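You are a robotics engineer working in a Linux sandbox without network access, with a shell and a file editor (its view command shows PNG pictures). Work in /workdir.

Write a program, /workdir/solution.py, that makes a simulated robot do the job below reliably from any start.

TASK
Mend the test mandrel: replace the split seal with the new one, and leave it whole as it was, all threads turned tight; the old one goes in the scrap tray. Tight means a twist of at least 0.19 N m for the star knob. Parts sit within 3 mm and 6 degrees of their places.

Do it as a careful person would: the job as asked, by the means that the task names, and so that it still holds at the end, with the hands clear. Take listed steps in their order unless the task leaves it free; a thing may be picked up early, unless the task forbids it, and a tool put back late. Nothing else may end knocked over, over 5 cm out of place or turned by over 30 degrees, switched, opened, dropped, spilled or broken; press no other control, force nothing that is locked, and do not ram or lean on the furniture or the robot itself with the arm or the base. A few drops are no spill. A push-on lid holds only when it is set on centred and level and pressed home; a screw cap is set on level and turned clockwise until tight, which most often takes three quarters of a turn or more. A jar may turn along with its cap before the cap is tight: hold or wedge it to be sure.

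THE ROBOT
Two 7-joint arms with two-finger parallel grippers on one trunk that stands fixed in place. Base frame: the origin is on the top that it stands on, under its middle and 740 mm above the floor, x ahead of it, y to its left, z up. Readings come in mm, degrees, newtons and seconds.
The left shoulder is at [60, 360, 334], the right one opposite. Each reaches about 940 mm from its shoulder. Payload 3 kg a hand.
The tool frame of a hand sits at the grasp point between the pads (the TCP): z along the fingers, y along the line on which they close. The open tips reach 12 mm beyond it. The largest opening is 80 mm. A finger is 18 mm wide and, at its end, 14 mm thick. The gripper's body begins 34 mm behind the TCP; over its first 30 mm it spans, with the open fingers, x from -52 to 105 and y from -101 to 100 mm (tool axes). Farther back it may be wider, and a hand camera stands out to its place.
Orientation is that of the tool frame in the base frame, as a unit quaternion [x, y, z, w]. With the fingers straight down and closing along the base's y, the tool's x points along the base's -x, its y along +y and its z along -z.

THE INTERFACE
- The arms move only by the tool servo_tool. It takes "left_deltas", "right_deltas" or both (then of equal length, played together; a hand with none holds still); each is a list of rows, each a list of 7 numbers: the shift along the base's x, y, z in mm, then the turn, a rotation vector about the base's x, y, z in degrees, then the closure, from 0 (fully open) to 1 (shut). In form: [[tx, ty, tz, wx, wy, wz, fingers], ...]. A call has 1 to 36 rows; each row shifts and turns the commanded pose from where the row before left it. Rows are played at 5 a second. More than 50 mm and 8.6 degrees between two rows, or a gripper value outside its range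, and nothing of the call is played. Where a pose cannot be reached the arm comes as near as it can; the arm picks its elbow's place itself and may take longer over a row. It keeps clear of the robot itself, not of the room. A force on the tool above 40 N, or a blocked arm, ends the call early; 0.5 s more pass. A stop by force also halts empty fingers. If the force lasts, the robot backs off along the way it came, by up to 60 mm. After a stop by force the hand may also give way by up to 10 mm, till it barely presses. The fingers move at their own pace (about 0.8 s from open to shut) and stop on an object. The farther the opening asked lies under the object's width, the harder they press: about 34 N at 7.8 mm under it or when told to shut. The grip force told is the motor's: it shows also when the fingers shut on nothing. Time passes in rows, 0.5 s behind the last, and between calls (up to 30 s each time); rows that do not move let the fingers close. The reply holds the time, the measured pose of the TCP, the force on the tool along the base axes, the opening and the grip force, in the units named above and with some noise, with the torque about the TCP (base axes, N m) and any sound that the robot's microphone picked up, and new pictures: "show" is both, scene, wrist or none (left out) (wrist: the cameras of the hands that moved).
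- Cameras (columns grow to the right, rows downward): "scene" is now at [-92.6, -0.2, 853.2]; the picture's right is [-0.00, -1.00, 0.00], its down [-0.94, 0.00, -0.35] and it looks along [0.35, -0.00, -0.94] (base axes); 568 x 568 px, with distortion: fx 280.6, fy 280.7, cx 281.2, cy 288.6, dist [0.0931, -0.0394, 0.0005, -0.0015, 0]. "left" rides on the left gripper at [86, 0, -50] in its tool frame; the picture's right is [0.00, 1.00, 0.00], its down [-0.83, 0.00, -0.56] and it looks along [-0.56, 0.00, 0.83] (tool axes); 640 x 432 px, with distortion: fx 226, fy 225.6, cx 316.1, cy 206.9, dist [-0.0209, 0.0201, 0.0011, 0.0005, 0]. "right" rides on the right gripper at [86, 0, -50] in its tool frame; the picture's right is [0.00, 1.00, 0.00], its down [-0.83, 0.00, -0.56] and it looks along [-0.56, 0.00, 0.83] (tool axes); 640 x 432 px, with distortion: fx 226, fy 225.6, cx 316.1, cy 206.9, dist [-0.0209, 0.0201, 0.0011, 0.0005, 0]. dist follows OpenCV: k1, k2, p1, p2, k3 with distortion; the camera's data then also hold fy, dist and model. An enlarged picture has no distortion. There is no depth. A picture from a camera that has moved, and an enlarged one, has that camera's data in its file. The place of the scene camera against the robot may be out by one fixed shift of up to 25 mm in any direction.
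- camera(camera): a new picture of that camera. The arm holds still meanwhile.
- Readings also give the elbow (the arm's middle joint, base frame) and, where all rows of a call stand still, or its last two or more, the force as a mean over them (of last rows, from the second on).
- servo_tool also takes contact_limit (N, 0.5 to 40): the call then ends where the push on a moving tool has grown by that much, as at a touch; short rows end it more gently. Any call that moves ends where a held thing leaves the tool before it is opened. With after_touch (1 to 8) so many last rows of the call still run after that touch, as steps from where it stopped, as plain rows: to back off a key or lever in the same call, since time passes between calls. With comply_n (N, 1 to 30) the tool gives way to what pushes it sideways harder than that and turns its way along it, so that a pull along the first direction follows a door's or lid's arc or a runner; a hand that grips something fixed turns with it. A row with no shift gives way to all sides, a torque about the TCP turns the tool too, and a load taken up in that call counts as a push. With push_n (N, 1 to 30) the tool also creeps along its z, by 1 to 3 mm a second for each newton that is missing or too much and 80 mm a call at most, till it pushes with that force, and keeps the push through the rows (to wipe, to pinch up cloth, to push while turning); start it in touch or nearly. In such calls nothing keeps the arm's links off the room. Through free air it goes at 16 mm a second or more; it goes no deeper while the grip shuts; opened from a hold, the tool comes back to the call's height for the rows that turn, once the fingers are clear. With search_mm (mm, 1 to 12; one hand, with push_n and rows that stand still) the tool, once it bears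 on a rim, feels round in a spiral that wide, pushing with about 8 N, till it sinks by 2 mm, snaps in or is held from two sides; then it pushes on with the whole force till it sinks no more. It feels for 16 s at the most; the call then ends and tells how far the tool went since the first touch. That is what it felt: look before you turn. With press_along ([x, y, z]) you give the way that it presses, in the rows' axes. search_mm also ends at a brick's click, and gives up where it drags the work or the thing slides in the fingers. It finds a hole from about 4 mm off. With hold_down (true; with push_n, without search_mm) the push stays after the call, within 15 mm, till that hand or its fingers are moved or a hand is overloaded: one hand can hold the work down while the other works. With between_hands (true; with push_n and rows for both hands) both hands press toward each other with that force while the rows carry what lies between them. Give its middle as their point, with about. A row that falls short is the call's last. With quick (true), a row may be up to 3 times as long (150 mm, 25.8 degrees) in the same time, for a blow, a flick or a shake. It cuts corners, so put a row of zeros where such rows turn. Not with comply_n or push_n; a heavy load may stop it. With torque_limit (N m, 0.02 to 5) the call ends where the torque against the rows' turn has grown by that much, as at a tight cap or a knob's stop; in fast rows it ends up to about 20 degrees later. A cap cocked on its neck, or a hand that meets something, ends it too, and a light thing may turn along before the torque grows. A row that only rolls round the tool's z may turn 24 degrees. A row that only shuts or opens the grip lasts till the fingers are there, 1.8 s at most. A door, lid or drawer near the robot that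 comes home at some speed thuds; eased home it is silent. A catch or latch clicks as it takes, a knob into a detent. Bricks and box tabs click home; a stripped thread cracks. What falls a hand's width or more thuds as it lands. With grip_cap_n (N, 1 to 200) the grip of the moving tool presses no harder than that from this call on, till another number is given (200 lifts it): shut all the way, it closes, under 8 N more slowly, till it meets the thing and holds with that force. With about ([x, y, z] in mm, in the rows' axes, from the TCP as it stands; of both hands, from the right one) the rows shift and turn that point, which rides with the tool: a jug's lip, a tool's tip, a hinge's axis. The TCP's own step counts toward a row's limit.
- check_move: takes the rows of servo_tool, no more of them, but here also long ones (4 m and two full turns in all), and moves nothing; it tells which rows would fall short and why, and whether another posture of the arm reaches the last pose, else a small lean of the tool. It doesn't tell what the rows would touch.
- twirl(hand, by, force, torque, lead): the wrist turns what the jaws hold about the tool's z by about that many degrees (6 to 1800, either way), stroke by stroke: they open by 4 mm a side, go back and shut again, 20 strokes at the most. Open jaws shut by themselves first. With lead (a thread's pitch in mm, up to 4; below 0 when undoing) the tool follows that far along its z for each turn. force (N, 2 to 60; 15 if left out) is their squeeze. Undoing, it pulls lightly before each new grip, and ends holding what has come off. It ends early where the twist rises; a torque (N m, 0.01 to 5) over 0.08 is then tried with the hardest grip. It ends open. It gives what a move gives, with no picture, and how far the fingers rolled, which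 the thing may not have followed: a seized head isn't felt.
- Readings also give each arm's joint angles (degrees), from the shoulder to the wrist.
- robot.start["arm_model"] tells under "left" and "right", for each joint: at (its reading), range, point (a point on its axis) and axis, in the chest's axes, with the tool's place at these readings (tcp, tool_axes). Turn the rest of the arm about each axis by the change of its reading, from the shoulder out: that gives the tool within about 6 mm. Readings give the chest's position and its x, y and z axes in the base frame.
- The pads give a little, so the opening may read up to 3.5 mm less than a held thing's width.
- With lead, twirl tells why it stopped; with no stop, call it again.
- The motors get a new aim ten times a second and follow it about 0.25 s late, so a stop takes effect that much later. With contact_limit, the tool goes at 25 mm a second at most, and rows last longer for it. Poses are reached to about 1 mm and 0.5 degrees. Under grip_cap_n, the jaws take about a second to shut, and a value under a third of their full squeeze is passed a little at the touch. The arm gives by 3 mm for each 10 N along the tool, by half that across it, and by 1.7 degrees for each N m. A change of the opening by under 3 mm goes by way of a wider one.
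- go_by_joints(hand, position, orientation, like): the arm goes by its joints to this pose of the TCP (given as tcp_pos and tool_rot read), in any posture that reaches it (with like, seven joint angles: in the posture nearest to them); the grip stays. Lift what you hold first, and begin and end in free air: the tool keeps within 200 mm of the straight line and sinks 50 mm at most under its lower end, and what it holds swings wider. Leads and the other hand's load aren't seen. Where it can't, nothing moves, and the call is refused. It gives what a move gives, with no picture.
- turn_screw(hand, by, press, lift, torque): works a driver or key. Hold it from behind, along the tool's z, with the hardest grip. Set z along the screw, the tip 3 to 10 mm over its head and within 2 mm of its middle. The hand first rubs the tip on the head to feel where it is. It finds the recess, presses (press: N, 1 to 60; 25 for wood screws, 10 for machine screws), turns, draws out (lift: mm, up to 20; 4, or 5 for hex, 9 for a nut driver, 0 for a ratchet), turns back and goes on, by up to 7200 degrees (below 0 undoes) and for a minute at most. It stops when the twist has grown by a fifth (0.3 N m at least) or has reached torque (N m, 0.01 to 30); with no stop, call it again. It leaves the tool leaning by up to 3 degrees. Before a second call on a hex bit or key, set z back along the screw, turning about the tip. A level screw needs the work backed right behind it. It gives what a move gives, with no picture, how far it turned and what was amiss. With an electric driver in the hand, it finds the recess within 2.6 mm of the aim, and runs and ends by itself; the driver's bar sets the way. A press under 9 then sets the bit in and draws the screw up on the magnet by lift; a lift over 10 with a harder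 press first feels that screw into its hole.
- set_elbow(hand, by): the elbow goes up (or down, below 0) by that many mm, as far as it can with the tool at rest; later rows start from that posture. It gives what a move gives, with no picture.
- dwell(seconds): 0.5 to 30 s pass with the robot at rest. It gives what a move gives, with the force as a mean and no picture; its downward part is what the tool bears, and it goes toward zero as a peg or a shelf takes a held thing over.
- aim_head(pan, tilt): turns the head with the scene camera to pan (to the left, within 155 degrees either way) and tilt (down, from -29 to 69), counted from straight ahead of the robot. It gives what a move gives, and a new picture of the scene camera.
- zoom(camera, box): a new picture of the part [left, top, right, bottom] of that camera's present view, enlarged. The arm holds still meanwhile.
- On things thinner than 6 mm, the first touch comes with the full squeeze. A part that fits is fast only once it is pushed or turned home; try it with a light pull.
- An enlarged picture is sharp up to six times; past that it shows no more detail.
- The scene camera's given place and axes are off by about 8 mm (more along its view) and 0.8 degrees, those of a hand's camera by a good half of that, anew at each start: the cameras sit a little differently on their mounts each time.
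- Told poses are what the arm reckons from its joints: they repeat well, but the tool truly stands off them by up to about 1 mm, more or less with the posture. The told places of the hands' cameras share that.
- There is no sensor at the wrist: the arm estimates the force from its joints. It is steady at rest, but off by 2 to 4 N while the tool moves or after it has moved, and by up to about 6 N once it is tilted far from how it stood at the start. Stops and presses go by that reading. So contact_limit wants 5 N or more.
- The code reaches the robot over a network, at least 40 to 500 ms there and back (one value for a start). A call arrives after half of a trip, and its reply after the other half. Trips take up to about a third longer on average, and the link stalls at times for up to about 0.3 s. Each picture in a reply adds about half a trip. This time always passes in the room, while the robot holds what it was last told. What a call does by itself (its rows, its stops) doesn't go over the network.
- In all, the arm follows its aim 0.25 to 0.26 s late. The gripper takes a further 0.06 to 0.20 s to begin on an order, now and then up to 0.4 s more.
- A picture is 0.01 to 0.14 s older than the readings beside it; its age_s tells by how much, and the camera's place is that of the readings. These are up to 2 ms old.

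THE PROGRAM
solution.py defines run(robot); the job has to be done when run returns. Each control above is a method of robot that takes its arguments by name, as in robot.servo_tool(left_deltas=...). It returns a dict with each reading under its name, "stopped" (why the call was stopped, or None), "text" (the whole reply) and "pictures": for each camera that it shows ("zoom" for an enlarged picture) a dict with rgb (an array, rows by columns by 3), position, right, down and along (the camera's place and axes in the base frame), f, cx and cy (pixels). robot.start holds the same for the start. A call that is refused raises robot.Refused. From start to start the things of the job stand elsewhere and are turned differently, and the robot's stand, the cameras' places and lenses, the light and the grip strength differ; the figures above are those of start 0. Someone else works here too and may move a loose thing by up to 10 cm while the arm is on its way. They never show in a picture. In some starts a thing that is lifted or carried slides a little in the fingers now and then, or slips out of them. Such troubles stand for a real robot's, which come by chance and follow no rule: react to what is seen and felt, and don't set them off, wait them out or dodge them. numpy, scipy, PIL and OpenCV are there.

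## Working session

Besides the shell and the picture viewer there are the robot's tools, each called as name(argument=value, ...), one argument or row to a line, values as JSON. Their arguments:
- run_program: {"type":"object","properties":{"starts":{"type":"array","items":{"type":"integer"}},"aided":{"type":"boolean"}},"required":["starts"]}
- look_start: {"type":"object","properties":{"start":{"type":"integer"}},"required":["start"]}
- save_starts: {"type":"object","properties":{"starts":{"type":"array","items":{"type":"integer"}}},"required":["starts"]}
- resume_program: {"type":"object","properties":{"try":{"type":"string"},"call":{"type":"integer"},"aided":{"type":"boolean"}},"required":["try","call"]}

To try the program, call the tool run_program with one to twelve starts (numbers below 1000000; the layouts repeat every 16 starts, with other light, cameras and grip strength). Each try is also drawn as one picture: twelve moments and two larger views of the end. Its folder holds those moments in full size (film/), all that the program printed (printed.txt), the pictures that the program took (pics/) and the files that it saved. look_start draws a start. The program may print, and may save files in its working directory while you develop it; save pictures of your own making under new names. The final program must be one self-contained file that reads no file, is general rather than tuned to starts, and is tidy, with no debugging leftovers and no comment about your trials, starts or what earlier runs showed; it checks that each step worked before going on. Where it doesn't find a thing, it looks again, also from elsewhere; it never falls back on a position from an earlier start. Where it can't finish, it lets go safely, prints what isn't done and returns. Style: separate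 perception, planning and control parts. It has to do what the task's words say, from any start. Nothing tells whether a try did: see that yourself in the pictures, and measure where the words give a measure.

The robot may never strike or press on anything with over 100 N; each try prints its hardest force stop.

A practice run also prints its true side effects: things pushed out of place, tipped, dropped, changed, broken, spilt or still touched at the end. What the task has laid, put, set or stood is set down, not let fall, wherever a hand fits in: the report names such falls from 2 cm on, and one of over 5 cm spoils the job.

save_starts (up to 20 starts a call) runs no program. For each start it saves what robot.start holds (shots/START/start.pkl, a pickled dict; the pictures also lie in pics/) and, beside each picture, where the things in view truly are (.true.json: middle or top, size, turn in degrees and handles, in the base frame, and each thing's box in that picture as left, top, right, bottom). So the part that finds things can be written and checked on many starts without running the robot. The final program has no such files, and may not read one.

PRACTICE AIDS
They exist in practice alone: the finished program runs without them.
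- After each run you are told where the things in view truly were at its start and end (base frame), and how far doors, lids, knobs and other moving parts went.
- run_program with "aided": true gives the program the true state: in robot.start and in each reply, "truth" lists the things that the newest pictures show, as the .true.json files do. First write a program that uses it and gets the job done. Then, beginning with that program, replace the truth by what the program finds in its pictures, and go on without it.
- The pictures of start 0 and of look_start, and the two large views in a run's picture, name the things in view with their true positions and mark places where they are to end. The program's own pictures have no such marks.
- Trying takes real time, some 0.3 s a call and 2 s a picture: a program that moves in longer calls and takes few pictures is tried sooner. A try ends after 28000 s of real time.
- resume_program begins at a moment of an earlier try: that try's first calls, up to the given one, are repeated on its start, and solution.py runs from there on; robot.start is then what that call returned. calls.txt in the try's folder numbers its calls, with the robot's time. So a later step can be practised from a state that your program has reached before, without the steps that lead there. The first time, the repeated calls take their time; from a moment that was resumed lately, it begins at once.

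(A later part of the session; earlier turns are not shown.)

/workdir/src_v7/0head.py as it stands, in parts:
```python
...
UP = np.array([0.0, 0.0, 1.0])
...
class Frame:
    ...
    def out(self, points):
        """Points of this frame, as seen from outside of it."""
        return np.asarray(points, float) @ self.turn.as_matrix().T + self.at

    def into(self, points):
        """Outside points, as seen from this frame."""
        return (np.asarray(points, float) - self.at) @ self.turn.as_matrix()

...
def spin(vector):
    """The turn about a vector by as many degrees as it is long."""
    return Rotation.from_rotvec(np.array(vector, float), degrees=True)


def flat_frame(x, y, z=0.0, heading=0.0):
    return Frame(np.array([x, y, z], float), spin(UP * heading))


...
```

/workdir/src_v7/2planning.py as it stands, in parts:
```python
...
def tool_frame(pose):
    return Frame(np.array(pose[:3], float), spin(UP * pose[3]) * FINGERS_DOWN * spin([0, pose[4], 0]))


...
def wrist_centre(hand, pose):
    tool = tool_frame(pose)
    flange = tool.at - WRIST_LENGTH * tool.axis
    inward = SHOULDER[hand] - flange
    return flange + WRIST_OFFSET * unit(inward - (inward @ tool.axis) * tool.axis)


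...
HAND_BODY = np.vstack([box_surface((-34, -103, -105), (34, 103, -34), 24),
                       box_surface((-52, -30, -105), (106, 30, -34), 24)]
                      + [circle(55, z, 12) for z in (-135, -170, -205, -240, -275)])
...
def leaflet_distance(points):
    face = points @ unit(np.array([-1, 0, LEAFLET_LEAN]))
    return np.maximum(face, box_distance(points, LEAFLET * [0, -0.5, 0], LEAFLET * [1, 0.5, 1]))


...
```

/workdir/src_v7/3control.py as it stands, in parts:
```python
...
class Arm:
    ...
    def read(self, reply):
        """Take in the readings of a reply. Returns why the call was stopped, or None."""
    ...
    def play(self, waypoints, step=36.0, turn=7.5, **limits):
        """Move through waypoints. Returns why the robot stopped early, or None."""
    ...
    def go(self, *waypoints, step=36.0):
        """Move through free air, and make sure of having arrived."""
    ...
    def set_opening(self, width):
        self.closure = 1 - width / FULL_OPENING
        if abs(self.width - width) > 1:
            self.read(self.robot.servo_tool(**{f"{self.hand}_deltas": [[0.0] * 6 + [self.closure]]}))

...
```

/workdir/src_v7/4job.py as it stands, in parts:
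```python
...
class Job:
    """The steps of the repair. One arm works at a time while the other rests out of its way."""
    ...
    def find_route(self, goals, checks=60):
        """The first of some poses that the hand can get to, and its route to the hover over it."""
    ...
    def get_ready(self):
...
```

```bash
cd /workdir && cat src/3control.py && cat build.sh && ls dev
```

```text
# ======================================================================================
# Control
# ======================================================================================

CAMERA_IN_TOOL = Frame(np.array([86.0, 0.0, -50.0]), spin([0, -CAMERA_DOWN, 0]) * spin(UP * 90))
ROWS_PER_CALL = 36
TORQUE_DOUBT = 0.15  # N m by which the reading of a twist may be off
# Postures, as joint angles; the same angles give mirrored postures on the two arms.
RESTING = np.array([0.0, 0, 0, 58, 0, 122, 0])           # upper arm upright, hand high ahead
READY = np.array([55.0, 0, 0, 90, 0, 90, 0])             # upper arm upright, hand over the table
FINGERS_UP = np.array([0.0, 15, 55, 150, 150, 155, -90])  # over the table, for the other hand to take from


def change_between(before, after):
    """The shift and the rotation vector that lead from one frame to another."""
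    return np.append(after.at - before.at, (after.turn * before.turn.inv()).as_rotvec(degrees=True))


class Arm:
    """One arm: its readings, the pose that it was last told, and its moves."""

    def __init__(self, robot, hand):
        self.robot, self.hand = robot, hand
        self.mount, self.calibrated = np.zeros(6), False
        self.cast = colour_cast(robot.start["pictures"][hand])
        self.facing = 0.0  # the bearing that its shoulder is turned to; None while it works
        self.read(robot.start)
        self.closure = 1 - self.width / FULL_OPENING
        self.adopt_measured_pose()

    def read(self, reply):
        """Take in the readings of a reply. Returns why the call was stopped, or None."""
        def reading(name):
            return np.array(reply[f"{self.hand}_{name}"], float)
        self.tool = Frame(reading("tcp_pos"), Rotation.from_quat(reading("tool_rot")))
        self.torque, self.joints = reading("ft_torque"), reading("joint angles")
        self.width, self.squeeze = float(reading("gripper_width")), float(reading("grip_force"))
        return reply.get("stopped")

    def adopt_measured_pose(self):
        yaw, pitch, _ = (self.tool.turn * FINGERS_DOWN.inv()).as_euler("ZYX", degrees=True)
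        likely = yaw_for_wrist(self.hand, self.tool.at, self.joints[6])
        self.aim, self.pose = self.tool, np.append(self.tool.at, [likely + wrap(yaw - likely), pitch])

    def rows(self, waypoints, step, turn):
        frames = [self.aim] + [tool_frame(pose) for pose in steps_along(self.pose, waypoints, step, turn)]
        rows = []
        for before, after in zip(frames, frames[1:]):
            change = change_between(before, after)
            pieces = int(norm(change[3:]) / (turn + 0.5)) + 1
            rows += [(change / pieces).tolist() + [float(np.clip(self.closure, 0, 1))]] * pieces
        return rows

    def can_follow(self, waypoints):
        try:
            reply = self.robot.check_move(**{f"{self.hand}_deltas": self.rows(waypoints, 200, 45)})
        except self.robot.Refused:
            return False
        return "every row is in reach" in reply["text"]

    def play(self, waypoints, step=36.0, turn=7.5, **limits):
        """Move through waypoints. Returns why the robot stopped early, or None."""
        rows = self.rows(waypoints, step, turn)
        for first in range(0, len(rows), ROWS_PER_CALL):
            stopped = self.read(self.robot.servo_tool(
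                **{f"{self.hand}_deltas": rows[first:first + ROWS_PER_CALL]}, **limits))
            if stopped:
                self.adopt_measured_pose()
                return stopped
        self.pose = np.array(waypoints[-1], float)
        self.aim = tool_frame(self.pose)
        return None

    def go(self, *waypoints, step=36.0):
        """Move through free air, and make sure of having arrived."""
        for route in (waypoints, waypoints[-1:], waypoints[-1:]):
            stopped = self.play(route, step)
            if stopped:
                raise Trouble(f"the {self.hand} arm was stopped: {stopped}")
            miss = change_between(self.aim, self.tool)
            if norm(miss[:3]) < 3 and norm(miss[3:]) < 2.3:
                return
            self.adopt_measured_pose()
        raise NoWay(f"the {self.hand} arm fell short of its goal")

    def settle(self, pose, tolerance=0.35):
        """Move to a pose close by and trim away what the arm is left off it, above all sideways."""
        self.go(pose, step=12.0)
        for _ in range(4):
            miss = self.tool.at - pose[:3]
            miss[2] *= abs(miss[2]) > 1
            if norm(miss) < tolerance:
                return
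            self.aim = Frame(self.aim.at + 0.7 * miss, self.aim.turn)
            self.go(pose)

    def feel(self, pose, force, step=3.0):
        """Move slowly to a pose. Returns whether a touch ended the move."""
        return self.play([pose], step, contact_limit=force) is not None

    def set_opening(self, width):
        self.closure = 1 - width / FULL_OPENING
        if abs(self.width - width) > 1:
            self.read(self.robot.servo_tool(**{f"{self.hand}_deltas": [[0.0] * 6 + [self.closure]]}))

    @property
    def holding(self):
        return self.squeeze > 3 and self.width > 8

    @property
    def contorted(self):
        """Whether the shoulder and the upper arm have wound far against each other."""
        return abs(self.joints[0]) > 135 or abs(self.joints[2]) > 105

    def reach_down(self, pose, opening, allowance):
        """From over a pose, go straight down to it, or to a touch at most so far above it."""
        self.set_opening(opening)
        self.settle(shifted(pose, UP * 24), tolerance=0.7)
        if self.feel(pose, 8) and self.tool.at[2] > pose[2] + allowance:
            raise Trouble("the fingers met something on their way down")

    def close_round(self, load, grip):
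        """From over a part, go down round it and shut the fingers on it."""
        part = load.part
        self.reach_down(grip, part.opening, 3.5)
        self.set_opening(0.0)
        if not self.holding or not (load.askew or -9 < self.width - load.width < 4):
            raise Trouble(f"the fingers shut to {self.width:.0f} mm, not on the {part.name}")

    def twirl(self, degrees, **options):
        """Turn the knob along its thread. Returns the robot's word on why it stopped."""
        stopped = self.read(self.robot.twirl(hand=self.hand, by=degrees, force=25,
                                             lead=float(np.copysign(THREAD_PITCH, degrees)), **options))
        self.adopt_measured_pose()
        self.closure = 1.0 if self.holding else 1 - self.width / FULL_OPENING
        if self.width < 2 * KNOB_HUB_RADIUS:
            raise Trouble("the star knob has left the fingers")
        return stopped or ""

    def square_up(self, axis, z):
        """With the fingers open round the knob, bring the hand upright where turning has centred it."""
        self.set_opening(max(self.width, KNOB.opening))
        centre = np.clip(self.pose[:2], axis[:2] - 1.3, axis[:2] + 1.3)
        self.go(np.append(centre, [z, self.pose[3], 0.0]))

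    def steady_twist(self):
        """The torque about the upright, read at rest."""
        self.read(self.robot.dwell(seconds=0.5))
        return self.torque[2]

    def bears_twist(self, twist):
        """Shut the fingers, and tell whether what they grip stands up to a clockwise twist."""
        slack = self.steady_twist()
        self.set_opening(0.0)
        for _ in range(10):
            self.play([self.pose - [0, 0, 0, 0.9, 0]])
            if (self.torque[2] + self.steady_twist()) / 2 - slack > twist + TORQUE_DOUBT:
                return self.holding
        return False

    def look(self, points=None):
        """A picture of the hand's camera: all of its view, or enlarged round some points."""
        if points is None:
            picture = self.robot.camera(camera=self.hand)["pictures"][self.hand]
        else:
            whole = self.robot.start["pictures"][self.hand]
            local = (self.tool * CAMERA_IN_TOOL).into(points)
            pixels = local[:, :2] / np.maximum(local[:, 2:], 20) * whole["f"] + [whole["cx"], whole["cy"]]
            size = np.array(np.shape(whole["rgb"])[1::-1])
            low = np.clip(pixels.min(0) - 18, 0, size - 60)
            box = [int(edge) for edge in (*low, *np.clip(pixels.max(0) + 18, low + 60, size))]
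            picture = self.robot.zoom(camera=self.hand, box=box)["pictures"]["zoom"]
        view = View(picture, self.mount, self.cast)
        view.hide_hand(self.tool, self.width)
        return view

    def pose_at_joints(self, joints):
        model = self.robot.start["arm_model"][self.hand]
        moved = Frame(np.array(self.robot.start["chest position"], float), Rotation.identity())
        for angle, reading, point, axis in zip(joints, model["at"], model["point"], model["axis"]):
            turn = spin(unit(np.array(axis, float)) * (angle - reading))
            moved = moved * Frame(point - turn.apply(point), turn)
        tool_turn = Rotation.from_matrix(np.array(model["tool_axes"]).T)
        return moved * Frame(np.array(model["tcp"], float), tool_turn)

    def swing(self, *postures):
        """Go through postures by the joints."""
        for joints in postures:
            goal = self.pose_at_joints(joints)
            if norm(goal.at - self.tool.at) < 10:
                continue
            stopped = self.read(self.robot.go_by_joints(
                hand=self.hand, position=goal.at.tolist(), orientation=goal.turn.as_quat().tolist(),
                like=joints.tolist()))
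            self.adopt_measured_pose()
            if stopped:
                raise Trouble(f"the {self.hand} arm was stopped: {stopped}")

    def roll_forearm(self, posture):
        """Go to a posture with the hand the other way up, in short swings."""
        count = int(abs(posture[4] - self.joints[4]) / 15) + 1
        self.swing(*np.linspace(self.joints, posture, count + 1)[1:])

    def rest(self, facing):
        """Hold the hand high ahead of its shoulder, whose slim side is turned to a bearing."""
        if self.facing is None:
            self.swing(READY)
        below = np.append(self.pose_at_joints(RESTING).at - [8, 0, 100], [0, 0])
        self.go(at_height(self.pose, np.clip(self.pose[2], HIGH + 50, below[2])), below)
        self.swing(RESTING + SIDE[self.hand] * facing * np.array([-1, 0, 1, 0, 0, 0, 0]))
        self.facing = facing

    def wake(self):
        """Come from the start, from rest or from high over the table to the first survey pose."""
        at_start, self.facing = self.facing == 0, None
        if not at_start:
            self.swing(READY)
        self.go(at_height(self.pose, HIGH + 50), survey_poses(self.hand, 0)[0])


#!/bin/sh
# usage: build.sh [dev] [extra files]
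cd /workdir
cat src/0head.py src/1perception.py src/2planning.py src/3control.py src/4job.py > solution.py
if [ "$1" = dev ]; then shift; cat dev/harness.py "$@" >> solution.py; fi
python3 -c "import solution"
C.pkl
M.pkl
M2.pkl
ar.sh
base.py
cal0.py
cand.json
cases.py
cmp.py
col.py
cov.py
cov2.py
drop.py
e1.py
e2.py
e3.py
e4.py
e5.py
e6.py
ed.py
harness.py
k1.py
knobz.py
layouts.py
leaf.py
lg.sh
meas.py
mkresume.py
off.py
q.py
q2.py
q3.py
r1.py
r2.py
r3.py
reach.py
res.py
show.py
spots.py
spots2.py
t1.py
t2.py
t3.py
t4.py
t5.py
t6.py
t7.py
t8.py
tight.py
why.py
wr.py
x1.py
x2.py
xlift.py
xp.py
xprobe.py
xtray.py
```

```bash
cd /workdir && cat src/4job.py
```

```text
# ======================================================================================
# The job
# ======================================================================================

PARTS = (KNOB, RING, OLD_SEAL, NEW_SEAL)
TRIES = 10
RESTING_BEARING = 70.0  # a resting arm's shoulder is turned this far toward the other arm


class Job:
    """The steps of the repair. One arm works at a time while the other rests out of its way."""

    def __init__(self, robot):
        # A refused call, or a fit that breaks down on a bad picture, counts as a trouble too.
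        self.troubles = (Trouble, robot.Refused, ValueError, LookupError, cv2.error)
        self.arm, self.idle = Arm(robot, "right"), Arm(robot, "left")
        self.bench = Bench()
        self.load = None
        self.homes = {}            # where the trays stood before the work
        self.part_strayed = False  # whether a part has got away, and so may have knocked a tray aside

    # ---- Getting about ----

    def routes_to(self, pose):
        return routes(self.bench, self.arm.hand, self.arm.pose, pose, self.arm.width, self.load)

    def find_route(self, goals, checks=60):
        """The first of some poses that the hand can get to, and its route to the hover over it."""
        options = ((goal, route) for goal in goals
                   for route in islice(self.routes_to(hover_over(self.bench, goal)), 6))
        for goal, route in islice(options, checks):
            if self.arm.can_follow(route + [goal]):
                return goal, route
        raise NoWay(f"the {self.arm.hand} hand finds no way to its goal")

    def travel(self, *poses):
        """Go to the first of some poses that the hand can get to."""
        arm = self.arm
        for pose in poses:
            if np.allclose(pose, arm.pose):
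                return
            high = min(arm.pose[2], pose[2]) > HIGH - 50
            for route in [[pose]] if high else self.routes_to(pose):
                if arm.can_follow(route):
                    arm.go(*route)
                    return
        raise NoWay(f"the {arm.hand} hand finds no way to where it would look")

    def withdraw(self):
        self.travel(*(survey_poses(self.arm.hand, round_number)[0] for round_number in (0, 2)))

    def straighten(self):
        try:
            self.withdraw()
        except NoWay:  # nothing on the table overhangs, so the way straight up is free
            self.arm.go(at_height(self.arm.pose, HIGH), step=20.0)
        self.arm.wake()

    def use(self, hand):
        if hand != self.arm.hand:
            self.withdraw()
            self.arm.rest(SIDE[hand] * RESTING_BEARING)
            self.arm, self.idle = self.idle, self.arm
            self.arm.wake()
        if not self.arm.calibrated:
            self.calibrate_camera()

    def make_room(self, point):
        """Turn the resting arm's shoulder out of the way of work close to it."""
        wrist = wrist_centre(self.arm.hand, np.append(point, [0, 0])) - SHOULDER[self.idle.hand]
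        if norm(wrist[:2]) < 260 and abs(bearing(wrist) - self.idle.facing) > 20:
            self.idle.rest(bearing(wrist))

    # ---- Looking ----

    def wide_view(self):
        view = self.arm.look()
        view.hide_robot()
        if self.load:
            view.hide((self.arm.tool * self.load.frame).out(1.2 * rim_points(self.load.part)))
        return view

    def loose_parts(self):
        return [part for part in self.bench.parts if part not in self.bench.stack()]

    def survey(self, needed, hoped_for=()):
        """Look over the table, from other places too, till the things with these names are seen."""
        missing = {*needed, *hoped_for}
        for round_number in range(SURVEY_ROUNDS):
            views = []
            for pose in survey_poses(self.arm.hand, round_number):
                try:
                    self.travel(pose)
                except NoWay:
                    continue
                views.append(self.wide_view())
            if views:
                parts = [part for part in PARTS if part.name in missing or part in self.loose_parts()]
                missing -= update_bench(self.bench, views, parts)
            if not missing:
                return
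        if missing & set(needed):
            raise Trouble("not found: " + ", ".join(missing & set(needed)))

    def mandrel_view(self):
        top = circle(24, self.bench.column_height())
        return self.arm.look(self.bench.mandrel.out(np.vstack([BOLTS, top])))

    def calibrate_camera(self):
        """Look at the mandrel from several sides to learn its axis and how the hand's camera sits."""
        views, stack = [], self.bench.stack()
        for pose in mandrel_view_poses(self.bench, self.arm.hand):
            self.travel(pose)
            views.append(self.mandrel_view())
        self.arm.mount, self.bench.mandrel = calibrate(
            views, self.bench.mandrel, 1.0 if self.idle.calibrated else 20.0, stack[-1] if stack else None)
        self.arm.calibrated = True
        self.bench.parts.update({part: self.bench.seat(part) for part in stack})

    def fit_close_up(self, part, near):
        view = self.arm.look(near + corners(-np.full(3, part.radius), np.full(3, part.radius)))
        if self.bench.on_post(near):
            return fit_on_post([view], part, self.bench.mandrel)
        return fit_lying([view], part, near, self.bench.floors_near(near, part))

    def look_closely(self, part, near):
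        """Look for a part under the hand, if need be from a second side. Returns its pose, or None."""
        hover, fits = self.arm.pose, [self.fit_close_up(part, near)]
        if fits[0][1] < 0.8:
            with suppress(NoWay):
                self.travel(*second_look_poses(self.arm.hand, hover))
                fits.append(self.fit_close_up(part, near))
                self.travel(hover)
        frame, support = best_fit(fits)
        if support < 0.68:
            self.bench.parts.pop(part, None)
            return None
        self.bench.parts[part] = frame
        return frame

    def search(self, part):
        """Look for a lost part: on the post, then all over the table."""
        self.part_strayed = True
        self.travel(mandrel_view_poses(self.bench, self.arm.hand)[-1])
        if not self.look_closely(part, self.bench.seat(part).at + 8 * UP):
            self.look_round_for(part)

    def look_round_for(self, part):
        """From on high, take an enlarged look at each spot where a part seems to lie."""
        fits = [(None, 0.66)]
        for pose in chain(*(survey_poses(self.arm.hand, number) for number in range(SURVEY_ROUNDS))):
            with suppress(NoWay):
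                self.travel(pose)
                view = self.wide_view()
                update_bench(self.bench, [view], self.loose_parts())
                for place, _ in spot_part(view, part):
                    if best_fit(fits)[1] < 0.8:
                        fits.append(self.fit_close_up(part, place))
            if best_fit(fits)[1] >= 0.8:
                break
        if best_fit(fits)[0] is None:
            raise Trouble(f"the {part.name} is nowhere to be seen")
        self.bench.parts[part] = best_fit(fits)[0]

    def check_load(self):
        """Make sure that the load is still held. Returns whether its pose in the fingers was seen."""
        part, tool = self.load.part, self.arm.tool
        held = self.load.frame.out(1.25 * rim_points(part))
        view = self.arm.look(tool.out(np.vstack([held, held + UP * 10])))
        frame, support = fit_held(view, part, tool, self.load.frame)
        if not self.arm.holding:
            raise Trouble(f"the {part.name} has left the fingers")
        seen = support > 0.66 and not self.load.askew
        if seen:
            self.load.frame = frame
        return seen

    # ---- Picking up ----

    def approach(self, part, plan, opening):
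        """Bring the hand over a part, following it if it has been moved. Returns the pose to go down to."""
        for _ in range(5):
            expected = self.bench.parts[part]
            self.make_room(expected.at)
            self.arm.set_opening(FULL_OPENING)
            goal, route = self.find_route(plan(self.bench, self.arm.hand, part, self.arm.pose[3]))
            self.arm.go(*route[:-1])
            if not self.bench.on_post(expected.at):
                update_bench(self.bench, [self.wide_view()], self.loose_parts())
                if not self.still_suits(goal, part, expected, opening):
                    continue
            self.arm.go(route[-1])
            if not self.look_closely(part, self.bench.parts[part].at):
                raise Trouble(f"the {part.name} is not where it was")
            if self.still_suits(goal, part, expected, opening) and np.allclose(self.arm.pose, route[-1]):
                return shifted(goal, self.bench.parts[part].at - expected.at)
        raise Trouble(f"the place of the {part.name} does not settle")

    def still_suits(self, goal, part, expected, opening):
        """Whether a pose that was planned at a part holds good after a new look."""
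        seen = self.bench.parts[part]
        pose = shifted(goal, seen.at - expected.at)
        return (norm(seen.at - expected.at) < 6 and norm(seen.axis - expected.axis) < 0.2
                and room_at(self.bench, self.arm.hand, pose, finger_points(opening), part) is not None)

    def slide_clear(self, part):
        """Shift a hemmed-in part with the very fingertips to where there is room to grip it."""
        arm = self.arm
        start = self.approach(part, stroke_poses, PINCH_OPENING)
        frame = self.bench.parts[part]
        shift = stroke(frame, start)
        arm.reach_down(start, PINCH_OPENING, 2.5)
        if dips_into_hole(frame, start):  # pinched and just lifted, it does not drag a tray along
            arm.set_opening(0.0)
            arm.play([shifted(start, UP * 6), shifted(start, UP * 6 + shift), shifted(start, UP + shift)],
                     step=3.0, contact_limit=12)
            arm.set_opening(PINCH_OPENING)
        else:
            arm.feel(shifted(arm.pose, shift), 10)
        arm.go(hover_over(self.bench, arm.pose), step=12.0)
        arm.set_opening(FULL_OPENING)
        if not self.look_closely(part, frame.at + 0.9 * shift):
            raise Trouble(f"the {part.name} did not come along")

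    def get_at(self, part, hands):
        """Bring the first hand that can over a part, shifted clear if need be. Returns the grip pose."""
        for plan, hand in product((grip_poses, stroke_poses), hands):
            if plan(self.bench, hand, part, 0.0):
                with suppress(NoWay):
                    self.use(hand)
                    if plan is stroke_poses:
                        self.slide_clear(part)
                    return self.approach(part, grip_poses, part.opening)
        del self.bench.parts[part]  # so that it is looked for afresh
        raise Trouble(f"no hand gets at the {part.name}")

    def unscrew(self, grip):
        """Turn the gripped knob till it comes off its thread."""
        arm, highest = self.arm, KNOB_ON_STUD + KNOB.grip_height
        if grip[2] > highest - 1.5:  # it barely sits on the stud, and must find the thread to leave it
            arm.twirl(60)
        for turns in range(1, 13):
            if "come off" in arm.twirl(-360):
                return arm.set_opening(0.0)
            arm.square_up(grip, min(grip[2] + turns * THREAD_PITCH, highest))
        raise Trouble("the star knob does not come off")

    def pick(self, part, destination):
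        """Take up a part, if possible with a hand that also reaches its destination."""
        frame = self.bench.parts[part]
        hands = ["right", "left"]
        if part is KNOB and frame.tilt > 150:  # it will change hands, so both must be ready
            self.use("left")
            hands.reverse()
        hands.sort(key=lambda hand: [not reaches_upright(hand, point) for point in (frame.at, destination)])
        grip = self.get_at(part, hands)
        self.arm.close_round(gripped(part, self.bench.parts[part], tool_frame(grip)), grip)
        load = gripped(part, self.bench.parts[part], self.arm.tool)
        if part is KNOB and self.bench.on_post(grip):
            self.unscrew(grip)
        del self.bench.parts[part]
        self.load = load
        if self.arm.feel(hover_over(self.bench, self.arm.pose), 22, step=5.0):
            self.release()
        if not self.arm.holding:
            raise Trouble(f"the {part.name} did not come along")

    def turn_over(self):
        """Right an upturned knob: its hand holds it up from below, and the other takes it from above."""
        giver, taker = self.arm, self.idle
        self.check_load()
        if not (self.load.passable and taker.calibrated):
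            raise NoWay("the star knob cannot be passed on as it is held")
        self.withdraw()
        taker.rest(0.0)
        try:
            giver.swing(READY)
            giver.roll_forearm(FINGERS_UP)
            self.check_load()
            offered = giver.tool * self.load.frame
            grip = taking_pose(taker.hand, giver.tool, offered)
            taker.go(shifted(grip, UP * 90))
            taker.close_round(gripped(KNOB, offered, tool_frame(grip)), grip)
            self.arm, self.idle, self.load = taker, giver, gripped(KNOB, offered, taker.tool)
        finally:
            self.idle.set_opening(FULL_OPENING)
            taker.go(at_height(taker.pose, max(taker.pose[2], giver.tool.at[2] + 90)), step=20.0)
            taker.rest(SIDE[giver.hand] * RESTING_BEARING)
            giver.roll_forearm(READY)
            self.idle.rest(SIDE[self.arm.hand] * RESTING_BEARING)
            self.arm.wake()

    # ---- Putting down ----

    def release(self):
        """Open the fingers and draw them up clear of what they held."""
        self.arm.set_opening(self.load.part.opening)
        self.load = None
        self.arm.go(hover_over(self.bench, self.arm.pose), step=12.0)
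        self.arm.set_opening(FULL_OPENING)

    def lay_down(self, find_spots):
        """Set the load down on the first of some spots that can be had, and see that it lies there."""
        arm, part = self.arm, self.load.part
        for _ in range(4):
            goal, route = self.find_route(
                pose for spot in find_spots()
                for pose in laying_poses(self.bench, arm.hand, self.load, spot, arm.pose[3])[:3])
            spot = tool_frame(goal).out(self.load.frame.at)
            arm.go(*route[:-1])
            before = things_distance(self.bench, spot[None])
            update_bench(self.bench, [self.wide_view()], self.loose_parts())
            if (abs(things_distance(self.bench, spot[None]) - before) < 8
                    and room_at(self.bench, arm.hand, goal, finger_points(part.opening), part) is not None):
                break
        else:
            raise Trouble(f"no settled spot for the {part.name}")
        arm.go(route[-1])
        doubt = 6.0 if self.check_load() else part.radius  # by how much it may touch down early
        goal = laying_pose(self.bench, self.load, spot, *goal[3:])
        arm.feel(shifted(goal, UP * doubt), 8, step=5.0)
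        arm.feel(goal, 6, step=1.2)
        if not arm.holding or arm.tool.at[2] > goal[2] + doubt + 2:
            raise Trouble(f"the {part.name} did not get down to its spot")
        self.release()
        if not self.look_closely(part, spot):
            raise Trouble(f"the {part.name} is not where it was laid")

    def lay_aside(self, for_either_hand=False):
        """Lay the load on a free spot; if so wished and possible, on one that both hands reach."""
        part, teams = self.load.part, [list(SIDE)] * for_either_hand + [[self.arm.hand]]
        self.lay_down(lambda: (spot for hands in teams for spot in free_spots(self.bench, hands, part)))

    def lay_in_scrap_tray(self):
        self.lay_down(lambda: scrap_spots(self.bench))
        if not self.is_scrapped():
            raise Trouble("the split seal does not lie flat in the scrap tray")

    def is_scrapped(self):
        seal = self.bench.parts[OLD_SEAL]
        return seal.is_flat and covers(self.bench.trays[SCRAP_TRAY], TRAY, seal.at, OLD_SEAL.radius - 2)

    def lower_onto_post(self, height):
        """Centre the load over the post and lower it till its middle is at a height, or under it."""
        arm, part = self.arm, self.load.part
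        yaw = post_yaw(self.bench, arm.hand)

        def seated(axis):
            if abs(self.load.level_pitch) > 24 or self.load.roll > 3.5:
                raise NoWay(f"the {part.name} lies too askew in the fingers")
            return carrying_pose(self.load, axis + UP * height, yaw, self.load.level_pitch)

        arm.go(*self.find_route([seated(self.bench.mandrel.at)])[1])
        axis = sight_axis(arm.look(self.bench.mandrel.out(BOLTS)), self.bench.mandrel)
        if not self.check_load():
            raise NoWay(f"it is not seen how the {part.name} lies in the fingers")
        goal = seated(axis)
        over_stud = shifted(goal, UP * (STUD_TOP + 4 + part.height / 2 - height))
        if arm.feel(over_stud, 8, step=5.0):
            raise Trouble(f"the {part.name} met the stud too soon")
        arm.settle(over_stud)
        if part is KNOB:
            arm.feel(shifted(goal, -2.5 * UP), 7, step=1.0)
        else:
            arm.feel(shifted(goal, -UP), 14, step=2.5)
        if arm.holding and arm.tool.at[2] > goal[2] + 2:
            arm.play([arm.pose] * 4, push_n=10, search_mm=4, press_along=[0, 0, -1])
            arm.adopt_measured_pose()
        if not arm.holding or arm.tool.at[2] > goal[2] + 2:
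            raise Trouble(f"the {part.name} did not go down on the post")

    def slide_onto_post(self):
        part = self.load.part
        self.lower_onto_post(part.seat)
        self.release()
        self.check_seated(part)

    def check_seated(self, part):
        seat = self.bench.seat(part).at
        frame = self.look_closely(part, seat)
        if frame is None or norm(frame.at - seat) > 2.8 or frame.tilt > 5:
            raise Trouble(f"the {part.name} is not on its seat")

    def screw_on(self):
        """Set the knob on the stud and turn it till it stands up to the twist that is asked for."""
        arm = self.arm
        self.lower_onto_post(KNOB_ON_STUD)
        knob = self.bench.parts[KNOB] = arm.aim * self.load.frame
        self.load = None
        square = np.append(knob.at + UP * KNOB.grip_height, [arm.pose[3], 0.0])
        if norm(square - arm.pose) > 2:  # the wrist must turn about the knob's own axis
            arm.set_opening(KNOB.opening)
            arm.settle(square)
        for _ in range(12):
            stiff = "twist" in arm.twirl(360, torque=1.6 * TIGHT)
            arm.square_up(knob.at, max(arm.pose[2], KNOB.seat + KNOB.grip_height))
            if stiff:
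                arm.settle(arm.pose)
                if arm.bears_twist(TIGHT):
                    break
        else:
            raise Trouble("the star knob does not get tight")
        arm.set_opening(FULL_OPENING)
        arm.go(hover_over(self.bench, arm.pose), step=12.0)
        self.check_seated(KNOB)

    def draw_home(self, name, home):
        """Take a tray by its wall and slide it back to where it stood."""
        tray = self.bench.trays[name]
        hands = [hand for hand in SIDE if wall_poses(self.bench, hand, name, home, 0.0)]
        if not hands:
            raise NoWay(f"no hand gets at the {name}")
        self.use(max(hands, key=lambda hand: norm(tray.at - SHOULDER[hand])))
        self.make_room(tray.at)
        arm = self.arm
        grip, route = self.find_route(wall_poses(self.bench, arm.hand, name, home, arm.pose[3]))
        arm.go(*route)
        arm.reach_down(grip, PINCH_OPENING, 4.0)
        arm.set_opening(0.0)
        arm.feel(shifted(homeward_pose(grip, tray, home), UP), 12, step=4.0)
        arm.set_opening(PINCH_OPENING)
        arm.go(hover_over(self.bench, arm.pose), step=12.0)
        arm.set_opening(FULL_OPENING)

    # ---- Steps, each tried again from what is then seen ----

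    def get_ready(self):
        self.idle.rest(-SIDE[self.idle.hand] * RESTING_BEARING)
        self.arm.wake()
        self.survey(["mandrel"], ["leaflet"])
        self.bench.parts.update({part: self.bench.seat(part) for part in (KNOB, RING, OLD_SEAL)})
        self.calibrate_camera()
        self.withdraw()
        self.bench = Bench(self.bench.mandrel, parts=self.bench.parts)
        self.survey([SCRAP_TRAY, NEW_SEAL.name], ["leaflet", SEAL_TRAY])
        self.homes = dict(self.bench.trays)

    def move(self, part, put):
        """Pick up a part and put it; where that hand or grip cannot, lay it down to be taken anew."""
        for _ in range(5):
            if self.load is None:
                if part not in self.bench.parts:
                    self.search(part)
                destination = self.bench.trays[SCRAP_TRAY] if part is OLD_SEAL else self.bench.seat(part)
                self.pick(part, destination.at)
            try:
                if self.load.upturned:
                    self.turn_over()
                return put()
            except NoWay:
                if self.load is None:
                    raise
                if self.arm.contorted:
                    self.straighten()
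                else:
                    self.lay_aside(for_either_hand=True)
                    self.bench.tried.append((part, self.bench.parts[part].at))
        raise Trouble(f"no hand gets the {part.name} to its place")

    def check_scrap(self):
        if self.load is None:
            self.look_round_for(OLD_SEAL)
        if self.load or not self.is_scrapped():
            self.move(OLD_SEAL, self.lay_in_scrap_tray)

    def check_trays(self):
        if not self.part_strayed:
            return
        self.survey([], self.homes)
        for name, home in self.homes.items():
            if is_displaced(self.bench.trays[name], home):
                self.draw_home(name, home)
                self.survey([name])
                if is_displaced(self.bench.trays[name], home):
                    raise Trouble(f"the {name} is not back where it stood")

    def back_off(self):
        """After a trouble: keep what is still held, and draw the hand up into free air."""
        arm = self.arm
        arm.steady_twist()
        if self.load and not arm.holding:
            self.load = None
        if self.load is None and arm.squeeze > 3 and arm.width > 3:
            arm.set_opening(min(arm.width + 8, FULL_OPENING))
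        if arm.pose[2] < STUD_TOP + 30:
            arm.play([hover_over(self.bench, arm.pose)], step=8.0)
        if self.load is None:
            arm.set_opening(FULL_OPENING)

    def start_afresh(self):
        """Lay aside what is held if there is a way to, straighten the arm, and look round."""
        with suppress(NoWay):
            if self.load:
                self.lay_aside()
        self.straighten()
        self.survey([])

    def attempt(self, step):
        """Do a step. After a trouble, try again; after several, start afresh."""
        for failures in range(TRIES):
            try:
                if failures:
                    self.back_off()
                if failures > 1 and self.bench.mandrel:
                    self.start_afresh()
                step()
                return True
            except self.troubles as trouble:
                print(f"Trouble: {trouble}.")
        return False

    def let_go(self):
        """Set down what is still held: on a free spot, in the tray, or else right under the hand."""
        for put in (self.lay_aside, lambda: self.lay_down(lambda: scrap_spots(self.bench))):
            with suppress(*self.troubles):
                self.back_off()
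                if self.load:
                    put()
        if self.load:
            self.arm.feel(at_height(self.arm.pose, 15), 7, step=5.0)
            self.release()

    def steps(self):
        return [
            ("find the things", self.get_ready),
            ("take off the star knob", lambda: self.move(KNOB, self.lay_aside)),
            ("take off the pressure ring", lambda: self.move(RING, self.lay_aside)),
            ("lay the split seal in the scrap tray", lambda: self.move(OLD_SEAL, self.lay_in_scrap_tray)),
            ("fit the new seal", lambda: self.move(NEW_SEAL, self.slide_onto_post)),
            ("refit the pressure ring", lambda: self.move(RING, self.slide_onto_post)),
            ("screw the star knob on tight", lambda: self.move(KNOB, self.screw_on)),
            ("see that the trays stand where they stood", self.check_trays),
            ("see that the split seal still lies in the scrap tray", self.check_scrap),
        ]


def run(robot):
    job = Job(robot)
    steps = job.steps()
    while steps and job.attempt(steps[0][1]):
        steps.pop(0)
    with suppress(*job.troubles):
        if steps:
            job.let_go()
        job.withdraw()
    print(f"Not done: {'; '.join(name for name, _ in steps)}." if steps else "The mandrel is mended.")
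```

```bash
cd /workdir && cat > dev/xleaf.py <<'EOF'


def run(robot):
    job = Job(robot)
    job.get_ready()
    arm = job.arm
    def leaf():
        r = robot.camera(camera="scene")
        t = [x for x in r["truth"] if "leaflet" in x["name"]][0]
        return t
    print(job.bench.leaflet.at, leaf())
    arm.set_opening(53)
    for yaw in (-108, -90, -132, -60, -20, 138, 100):
        t0 = leaf()
        y = 320.0
        arm.go(np.array([385, y, 330, arm.pose[3], 0.0]))
        arm.go(np.array([385, y, 330, yaw, 0.0]), np.array([385, y, 38, yaw, 0.0]))
        def model(pose):
            return leaflet_distance(job.bench.leaflet.into(tool_frame(pose).out(HAND_BODY))).min()
        while model([385, y, 38, yaw, 0]) > 28:
            y -= 1
        t1 = leaf()
        if t1["centre"] != t0["centre"]:
            print("moved on the way", yaw, t0["centre"], t1["centre"])
        for _ in range(16):
            arm.play([np.array([385, y, 38, yaw, 0.0])], step=6)
            t = leaf()
            if t["centre"] != t1["centre"]:
                break
            y -= 3
        pose = np.array([385, y, 38, yaw, 0.0])
        print("yaw", yaw, "y", y, "model %.0f" % model(pose), "wrist %.0f" % leaflet_distance(job.bench.leaflet.into(wrist_centre("right", pose))), t1["centre"], t["centre"], t.get("turn"), arm.joints)
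        robot.zoom(camera="scene", box=[120, 130, 320, 330])
        arm.go(np.array([385, 320, 38, yaw, 0.0]))
EOF
cat src/0head.py src/1perception.py src/2planning.py src/3control.py src/4job.py dev/xleaf.py > solution.py && python3 -c "import solution"
```

```text
(no output)
```

run_program(
  starts=[26],
  aided=true,
)

```text
start 26: the program crashed; ended at 43 s after 29 calls; force stops 0; side effects: none; picture: runs/041_start26/film.png
truly, at the start (base frame, mm): seal middle [240.0, 307.0, 12.0], turned -93.0 degrees; pressure ring middle [195.0, 30.0, 88.0], turned -90.0 degrees; star knob middle [195.0, 30.0, 109.0], turned -90.0 degrees; split seal middle [195.0, 30.0, 73.0], turned -90.0 degrees; scrap top [195.0, -220.0, 4.0], turned -90.0 degrees; mandrel leaflet middle [393.0, -37.0, 133.0], turned -90.0 degrees; seal tray middle [266.0, 290.0, 11.0], turned -117.0 degrees
truly, at the end (base frame, mm): distance sleeve middle [195.0, 30.0, 45.0], turned -90.0 degrees; backing ring middle [195.0, 30.0, 60.0], turned -90.0 degrees; seal middle [240.0, 307.0, 12.0], turned -93.0 degrees; pressure ring middle [195.0, 30.0, 88.0], turned -90.0 degrees; star knob middle [195.0, 30.0, 109.0], turned -90.0 degrees; split seal middle [195.0, 30.0, 73.0], turned -90.0 degrees; seal tray middle [266.0, 290.0, 11.0], turned -117.0 degrees; mandrel leaflet middle [393.0, -37.0, 133.0], turned -90.0 degrees
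[296.3 -35.5   0. ] {'name': 'mandrel leaflet', 'centre': [393.0, -37.0, 133.0], 'size': [420.0, 193.0, 265.0], 'yaw': -90.0, 'tilt': 0, 'foot_top_z': [0.0, 265.0]}
Traceback (most recent call last):
  File "solution.py", line 2023, in run
    arm.go(np.array([385, y, 330, yaw, 0.0]), np.array([385, y, 38, yaw, 0.0]))
    ~~~~~~^^^^^^^^^^^^^^^^^^^^^^^^^^^^^^^^^^^^^^^^^^^^^^^^^^^^^^^^^^^^^^^^^^^^^
  File "solution.py", line 1324, in go
    raise NoWay(f"the {self.hand} arm fell short of its goal")
<run_path>.NoWay: the right arm fell short of its goal
```

```bash
cd /workdir && python3 - <<'EOF'
s=open('dev/xleaf.py').read()
s=s.replace("""        y = 320.0
        arm.go(np.array([385, y, 330, arm.pose[3], 0.0]))
        arm.go(np.array([385, y, 330, yaw, 0.0]), np.array([385, y, 38, yaw, 0.0]))
""","""        y = 320.0
        arm.go(np.array([280, 300, 150, arm.pose[3], 0.0]))
        arm.go(np.array([280, 300, 150, yaw, 0.0]), np.array([385, y, 38, yaw, 0.0]))
""")
s=s.replace("    arm.set_opening(53)\n","    arm.set_opening(53)\n    arm.go(np.array([240, 200, 250, 0, 0.0]))\n")
open('dev/xleaf.py','w').write(s)
EOF
cat src/0head.py src/1perception.py src/2planning.py src/3control.py src/4job.py dev/xleaf.py > solution.py && python3 -c "import solution"
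```

```text
(no output)
```

run_program(
  starts=[26],
  aided=true,
)

```text
start 26: the program crashed; ended at 44 s after 30 calls; force stops 0; side effects: none; picture: runs/042_start26/film.png
truly, at the start (base frame, mm): seal middle [240.0, 307.0, 12.0], turned -93.0 degrees; pressure ring middle [195.0, 30.0, 88.0], turned -90.0 degrees; star knob middle [195.0, 30.0, 109.0], turned -90.0 degrees; split seal middle [195.0, 30.0, 73.0], turned -90.0 degrees; scrap top [195.0, -220.0, 4.0], turned -90.0 degrees; mandrel leaflet middle [393.0, -37.0, 133.0], turned -90.0 degrees; seal tray middle [266.0, 290.0, 11.0], turned -117.0 degrees
truly, at the end (base frame, mm): distance sleeve middle [195.0, 30.0, 45.0], turned -90.0 degrees; backing ring middle [195.0, 30.0, 60.0], turned -90.0 degrees; seal middle [240.0, 307.0, 12.0], turned -93.0 degrees; pressure ring middle [195.0, 30.0, 88.0], turned -90.0 degrees; star knob middle [195.0, 30.0, 109.0], turned -90.0 degrees; split seal middle [195.0, 30.0, 73.0], turned -90.0 degrees; seal tray middle [266.0, 290.0, 11.0], turned -117.0 degrees; mandrel leaflet middle [393.0, -37.0, 133.0], turned -90.0 degrees
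[296.3 -36.7   0. ] {'name': 'mandrel leaflet', 'centre': [393.0, -37.0, 133.0], 'size': [420.0, 193.0, 265.0], 'yaw': -90.0, 'tilt': 0, 'foot_top_z': [0.0, 265.0]}
Traceback (most recent call last):
  File "solution.py", line 2024, in run
    arm.go(np.array([280, 300, 150, yaw, 0.0]), np.array([385, y, 38, yaw, 0.0]))
    ~~~~~~^^^^^^^^^^^^^^^^^^^^^^^^^^^^^^^^^^^^^^^^^^^^^^^^^^^^^^^^^^^^^^^^^^^^^^^
  File "solution.py", line 1324, in go
    raise NoWay(f"the {self.hand} arm fell short of its goal")
<run_path>.NoWay: the right arm fell short of its goal
```

```bash
cd /workdir && sed -i 's/y = 320.0/y = 292.0/; s/385, 320, 38/385, 292, 38/; s/385,/372,/g; s/(-108, -90, -132, -60, -20, 138, 100)/(-108, -90, -132, -60, -30, 138)/' dev/xleaf.py && cat src/0head.py src/1perception.py src/2planning.py src/3control.py src/4job.py dev/xleaf.py > solution.py && python3 -c "import solution"
```

```text
(no output)
```

run_program(
  starts=[26],
  aided=true,
)

```text
start 26: the program crashed; ended at 47 s after 30 calls; force stops 0; side effects: none; picture: runs/043_start26/film.png
truly, at the start (base frame, mm): seal middle [240.0, 307.0, 12.0], turned -93.0 degrees; pressure ring middle [195.0, 30.0, 88.0], turned -90.0 degrees; star knob middle [195.0, 30.0, 109.0], turned -90.0 degrees; split seal middle [195.0, 30.0, 73.0], turned -90.0 degrees; scrap top [195.0, -220.0, 4.0], turned -90.0 degrees; mandrel leaflet middle [393.0, -37.0, 133.0], turned -90.0 degrees; seal tray middle [266.0, 290.0, 11.0], turned -117.0 degrees
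truly, at the end (base frame, mm): distance sleeve middle [195.0, 30.0, 45.0], turned -90.0 degrees; backing ring middle [195.0, 30.0, 60.0], turned -90.0 degrees; seal middle [240.0, 307.0, 12.0], turned -93.0 degrees; pressure ring middle [195.0, 30.0, 88.0], turned -90.0 degrees; star knob middle [195.0, 30.0, 109.0], turned -90.0 degrees; split seal middle [195.0, 30.0, 73.0], turned -90.0 degrees; seal tray middle [266.0, 290.0, 11.0], turned -117.0 degrees; mandrel leaflet middle [393.0, -37.0, 133.0], turned -90.0 degrees
[296.4 -35.5   0. ] {'name': 'mandrel leaflet', 'centre': [393.0, -37.0, 133.0], 'size': [420.0, 193.0, 265.0], 'yaw': -90.0, 'tilt': 0, 'foot_top_z': [0.0, 265.0]}
Traceback (most recent call last):
  File "solution.py", line 2024, in run
    arm.go(np.array([280, 300, 150, yaw, 0.0]), np.array([372, y, 38, yaw, 0.0]))
    ~~~~~~^^^^^^^^^^^^^^^^^^^^^^^^^^^^^^^^^^^^^^^^^^^^^^^^^^^^^^^^^^^^^^^^^^^^^^^
  File "solution.py", line 1324, in go
    raise NoWay(f"the {self.hand} arm fell short of its goal")
<run_path>.NoWay: the right arm fell short of its goal
```

```bash
cd /workdir && cat > dev/xleaf.py <<'EOF'


def run(robot):
    job = Job(robot)
    job.get_ready()
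    arm = job.arm
    def leaf():
        r = robot.camera(camera="scene")
        return [x for x in r["truth"] if "leaflet" in x["name"]][0]
    def model(pose):
        return leaflet_distance(job.bench.leaflet.into(tool_frame(pose).out(HAND_BODY))).min()
    first = np.array(leaf()["centre"]); at0 = job.bench.leaflet.at.copy()
    arm.set_opening(53)
    for yaw in (-108, -90, -132, -60, -40, 138):
        t0 = leaf()
        job.bench.leaflet = flat_frame(*(np.array(t0["centre"][:2]) - spin(UP * (t0["yaw"] + 90)).apply([96.5, 0, 0])[:2]), 0, t0["yaw"] + 90)
        y = 300.0
        while model([378, y, 30, yaw, 0]) > 28:
            y -= 1
        y0 = y
        try:
            goal, route = job.find_route([np.array([378, y, 30, yaw, 0.0])])
            arm.go(*route[:-1])
            ta = leaf()
            arm.go(route[-1], goal)
        except Trouble as e:
            print("yaw", yaw, "y", y, e, arm.pose, arm.joints)
            continue
        t1 = leaf()
        if t1["centre"] != t0["centre"]:
            print("moved on the way", yaw, t0["centre"], ta["centre"], t1["centre"], np.round(route))
        for _ in range(14):
            arm.play([np.array([378, y, 30, yaw, 0.0])], step=6)
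            t = leaf()
            if t["centre"] != t1["centre"]:
                break
            y -= 3
        pose = np.array([378, y, 30, yaw, 0.0])
        print("yaw", yaw, "y", y, arm.tool.at, "model %.0f" % model(pose), "wrist %.0f" % leaflet_distance(job.bench.leaflet.into(wrist_centre("right", pose))), t1["centre"], t["centre"], t["yaw"], arm.joints)
        robot.zoom(camera="scene", box=[120, 170, 320, 370])
        arm.play([np.array([378, y0, 30, yaw, 0.0])])
EOF
cat src/0head.py src/1perception.py src/2planning.py src/3control.py src/4job.py dev/xleaf.py > solution.py && python3 -c "import solution"
```

```text
(no output)
```

run_program(
  starts=[26],
  aided=true,
)

```text
start 26: the program ran to its end; ended at 103 s after 153 calls; force stops 0; side effects: none; picture: runs/044_start26/film.png
truly, at the start (base frame, mm): seal middle [240.0, 307.0, 12.0], turned -93.0 degrees; pressure ring middle [195.0, 30.0, 88.0], turned -90.0 degrees; star knob middle [195.0, 30.0, 109.0], turned -90.0 degrees; split seal middle [195.0, 30.0, 73.0], turned -90.0 degrees; scrap top [195.0, -220.0, 4.0], turned -90.0 degrees; mandrel leaflet middle [393.0, -37.0, 133.0], turned -90.0 degrees; seal tray middle [266.0, 290.0, 11.0], turned -117.0 degrees
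truly, at the end (base frame, mm): seal middle [240.0, 307.0, 12.0], turned -93.0 degrees; pressure ring middle [195.0, 30.0, 88.0], turned -90.0 degrees; star knob middle [195.0, 30.0, 109.0], turned -90.0 degrees; split seal middle [195.0, 30.0, 73.0], turned -90.0 degrees; scrap top [195.0, -220.0, 4.0], turned -90.0 degrees; seal tray middle [266.0, 290.0, 11.0], turned -117.0 degrees; mandrel leaflet middle [393.0, -37.0, 133.0], turned -90.0 degrees
yaw -108 y 265.0 the right hand finds no way to its goal [300. 170. 400.   0.  34.] [36.3 16.3 22.7 89.9 22.7 93.4 56.7]
yaw -90 y 256.0 the right hand finds no way to its goal [300. 170. 400.   0.  34.] [36.3 16.3 22.7 89.9 22.7 93.4 56.7]
yaw -132 y 295.0 the right hand finds no way to its goal [300. 170. 400.   0.  34.] [36.3 16.3 22.7 89.9 22.7 93.4 56.7]
yaw -60 y 239.0 [377.7 242.2  30.1] model 6 wrist 80 [393.0, -37.0, 133.0] [393.0, -37.0, 133.0] -90.0 [ 76.   49.1 -15.5  93.4  18.2  39.8 111.8]
yaw -40 y 258.0 [378.4 261.1  29.5] model -5 wrist 79 [393.0, -37.0, 133.0] [393.0, -37.0, 133.0] -90.0 [ 73.5  51.3 -12.6  88.2  14.7  42.2  94.6]
yaw 138 y 258.0 [377.7 260.7  30.2] model -8 wrist 79 [393.0, -37.0, 133.0] [393.0, -37.0, 133.0] -90.0 [ 50.4  51.5  14.8  88.5 -17.5  42.3 -65.1]
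```

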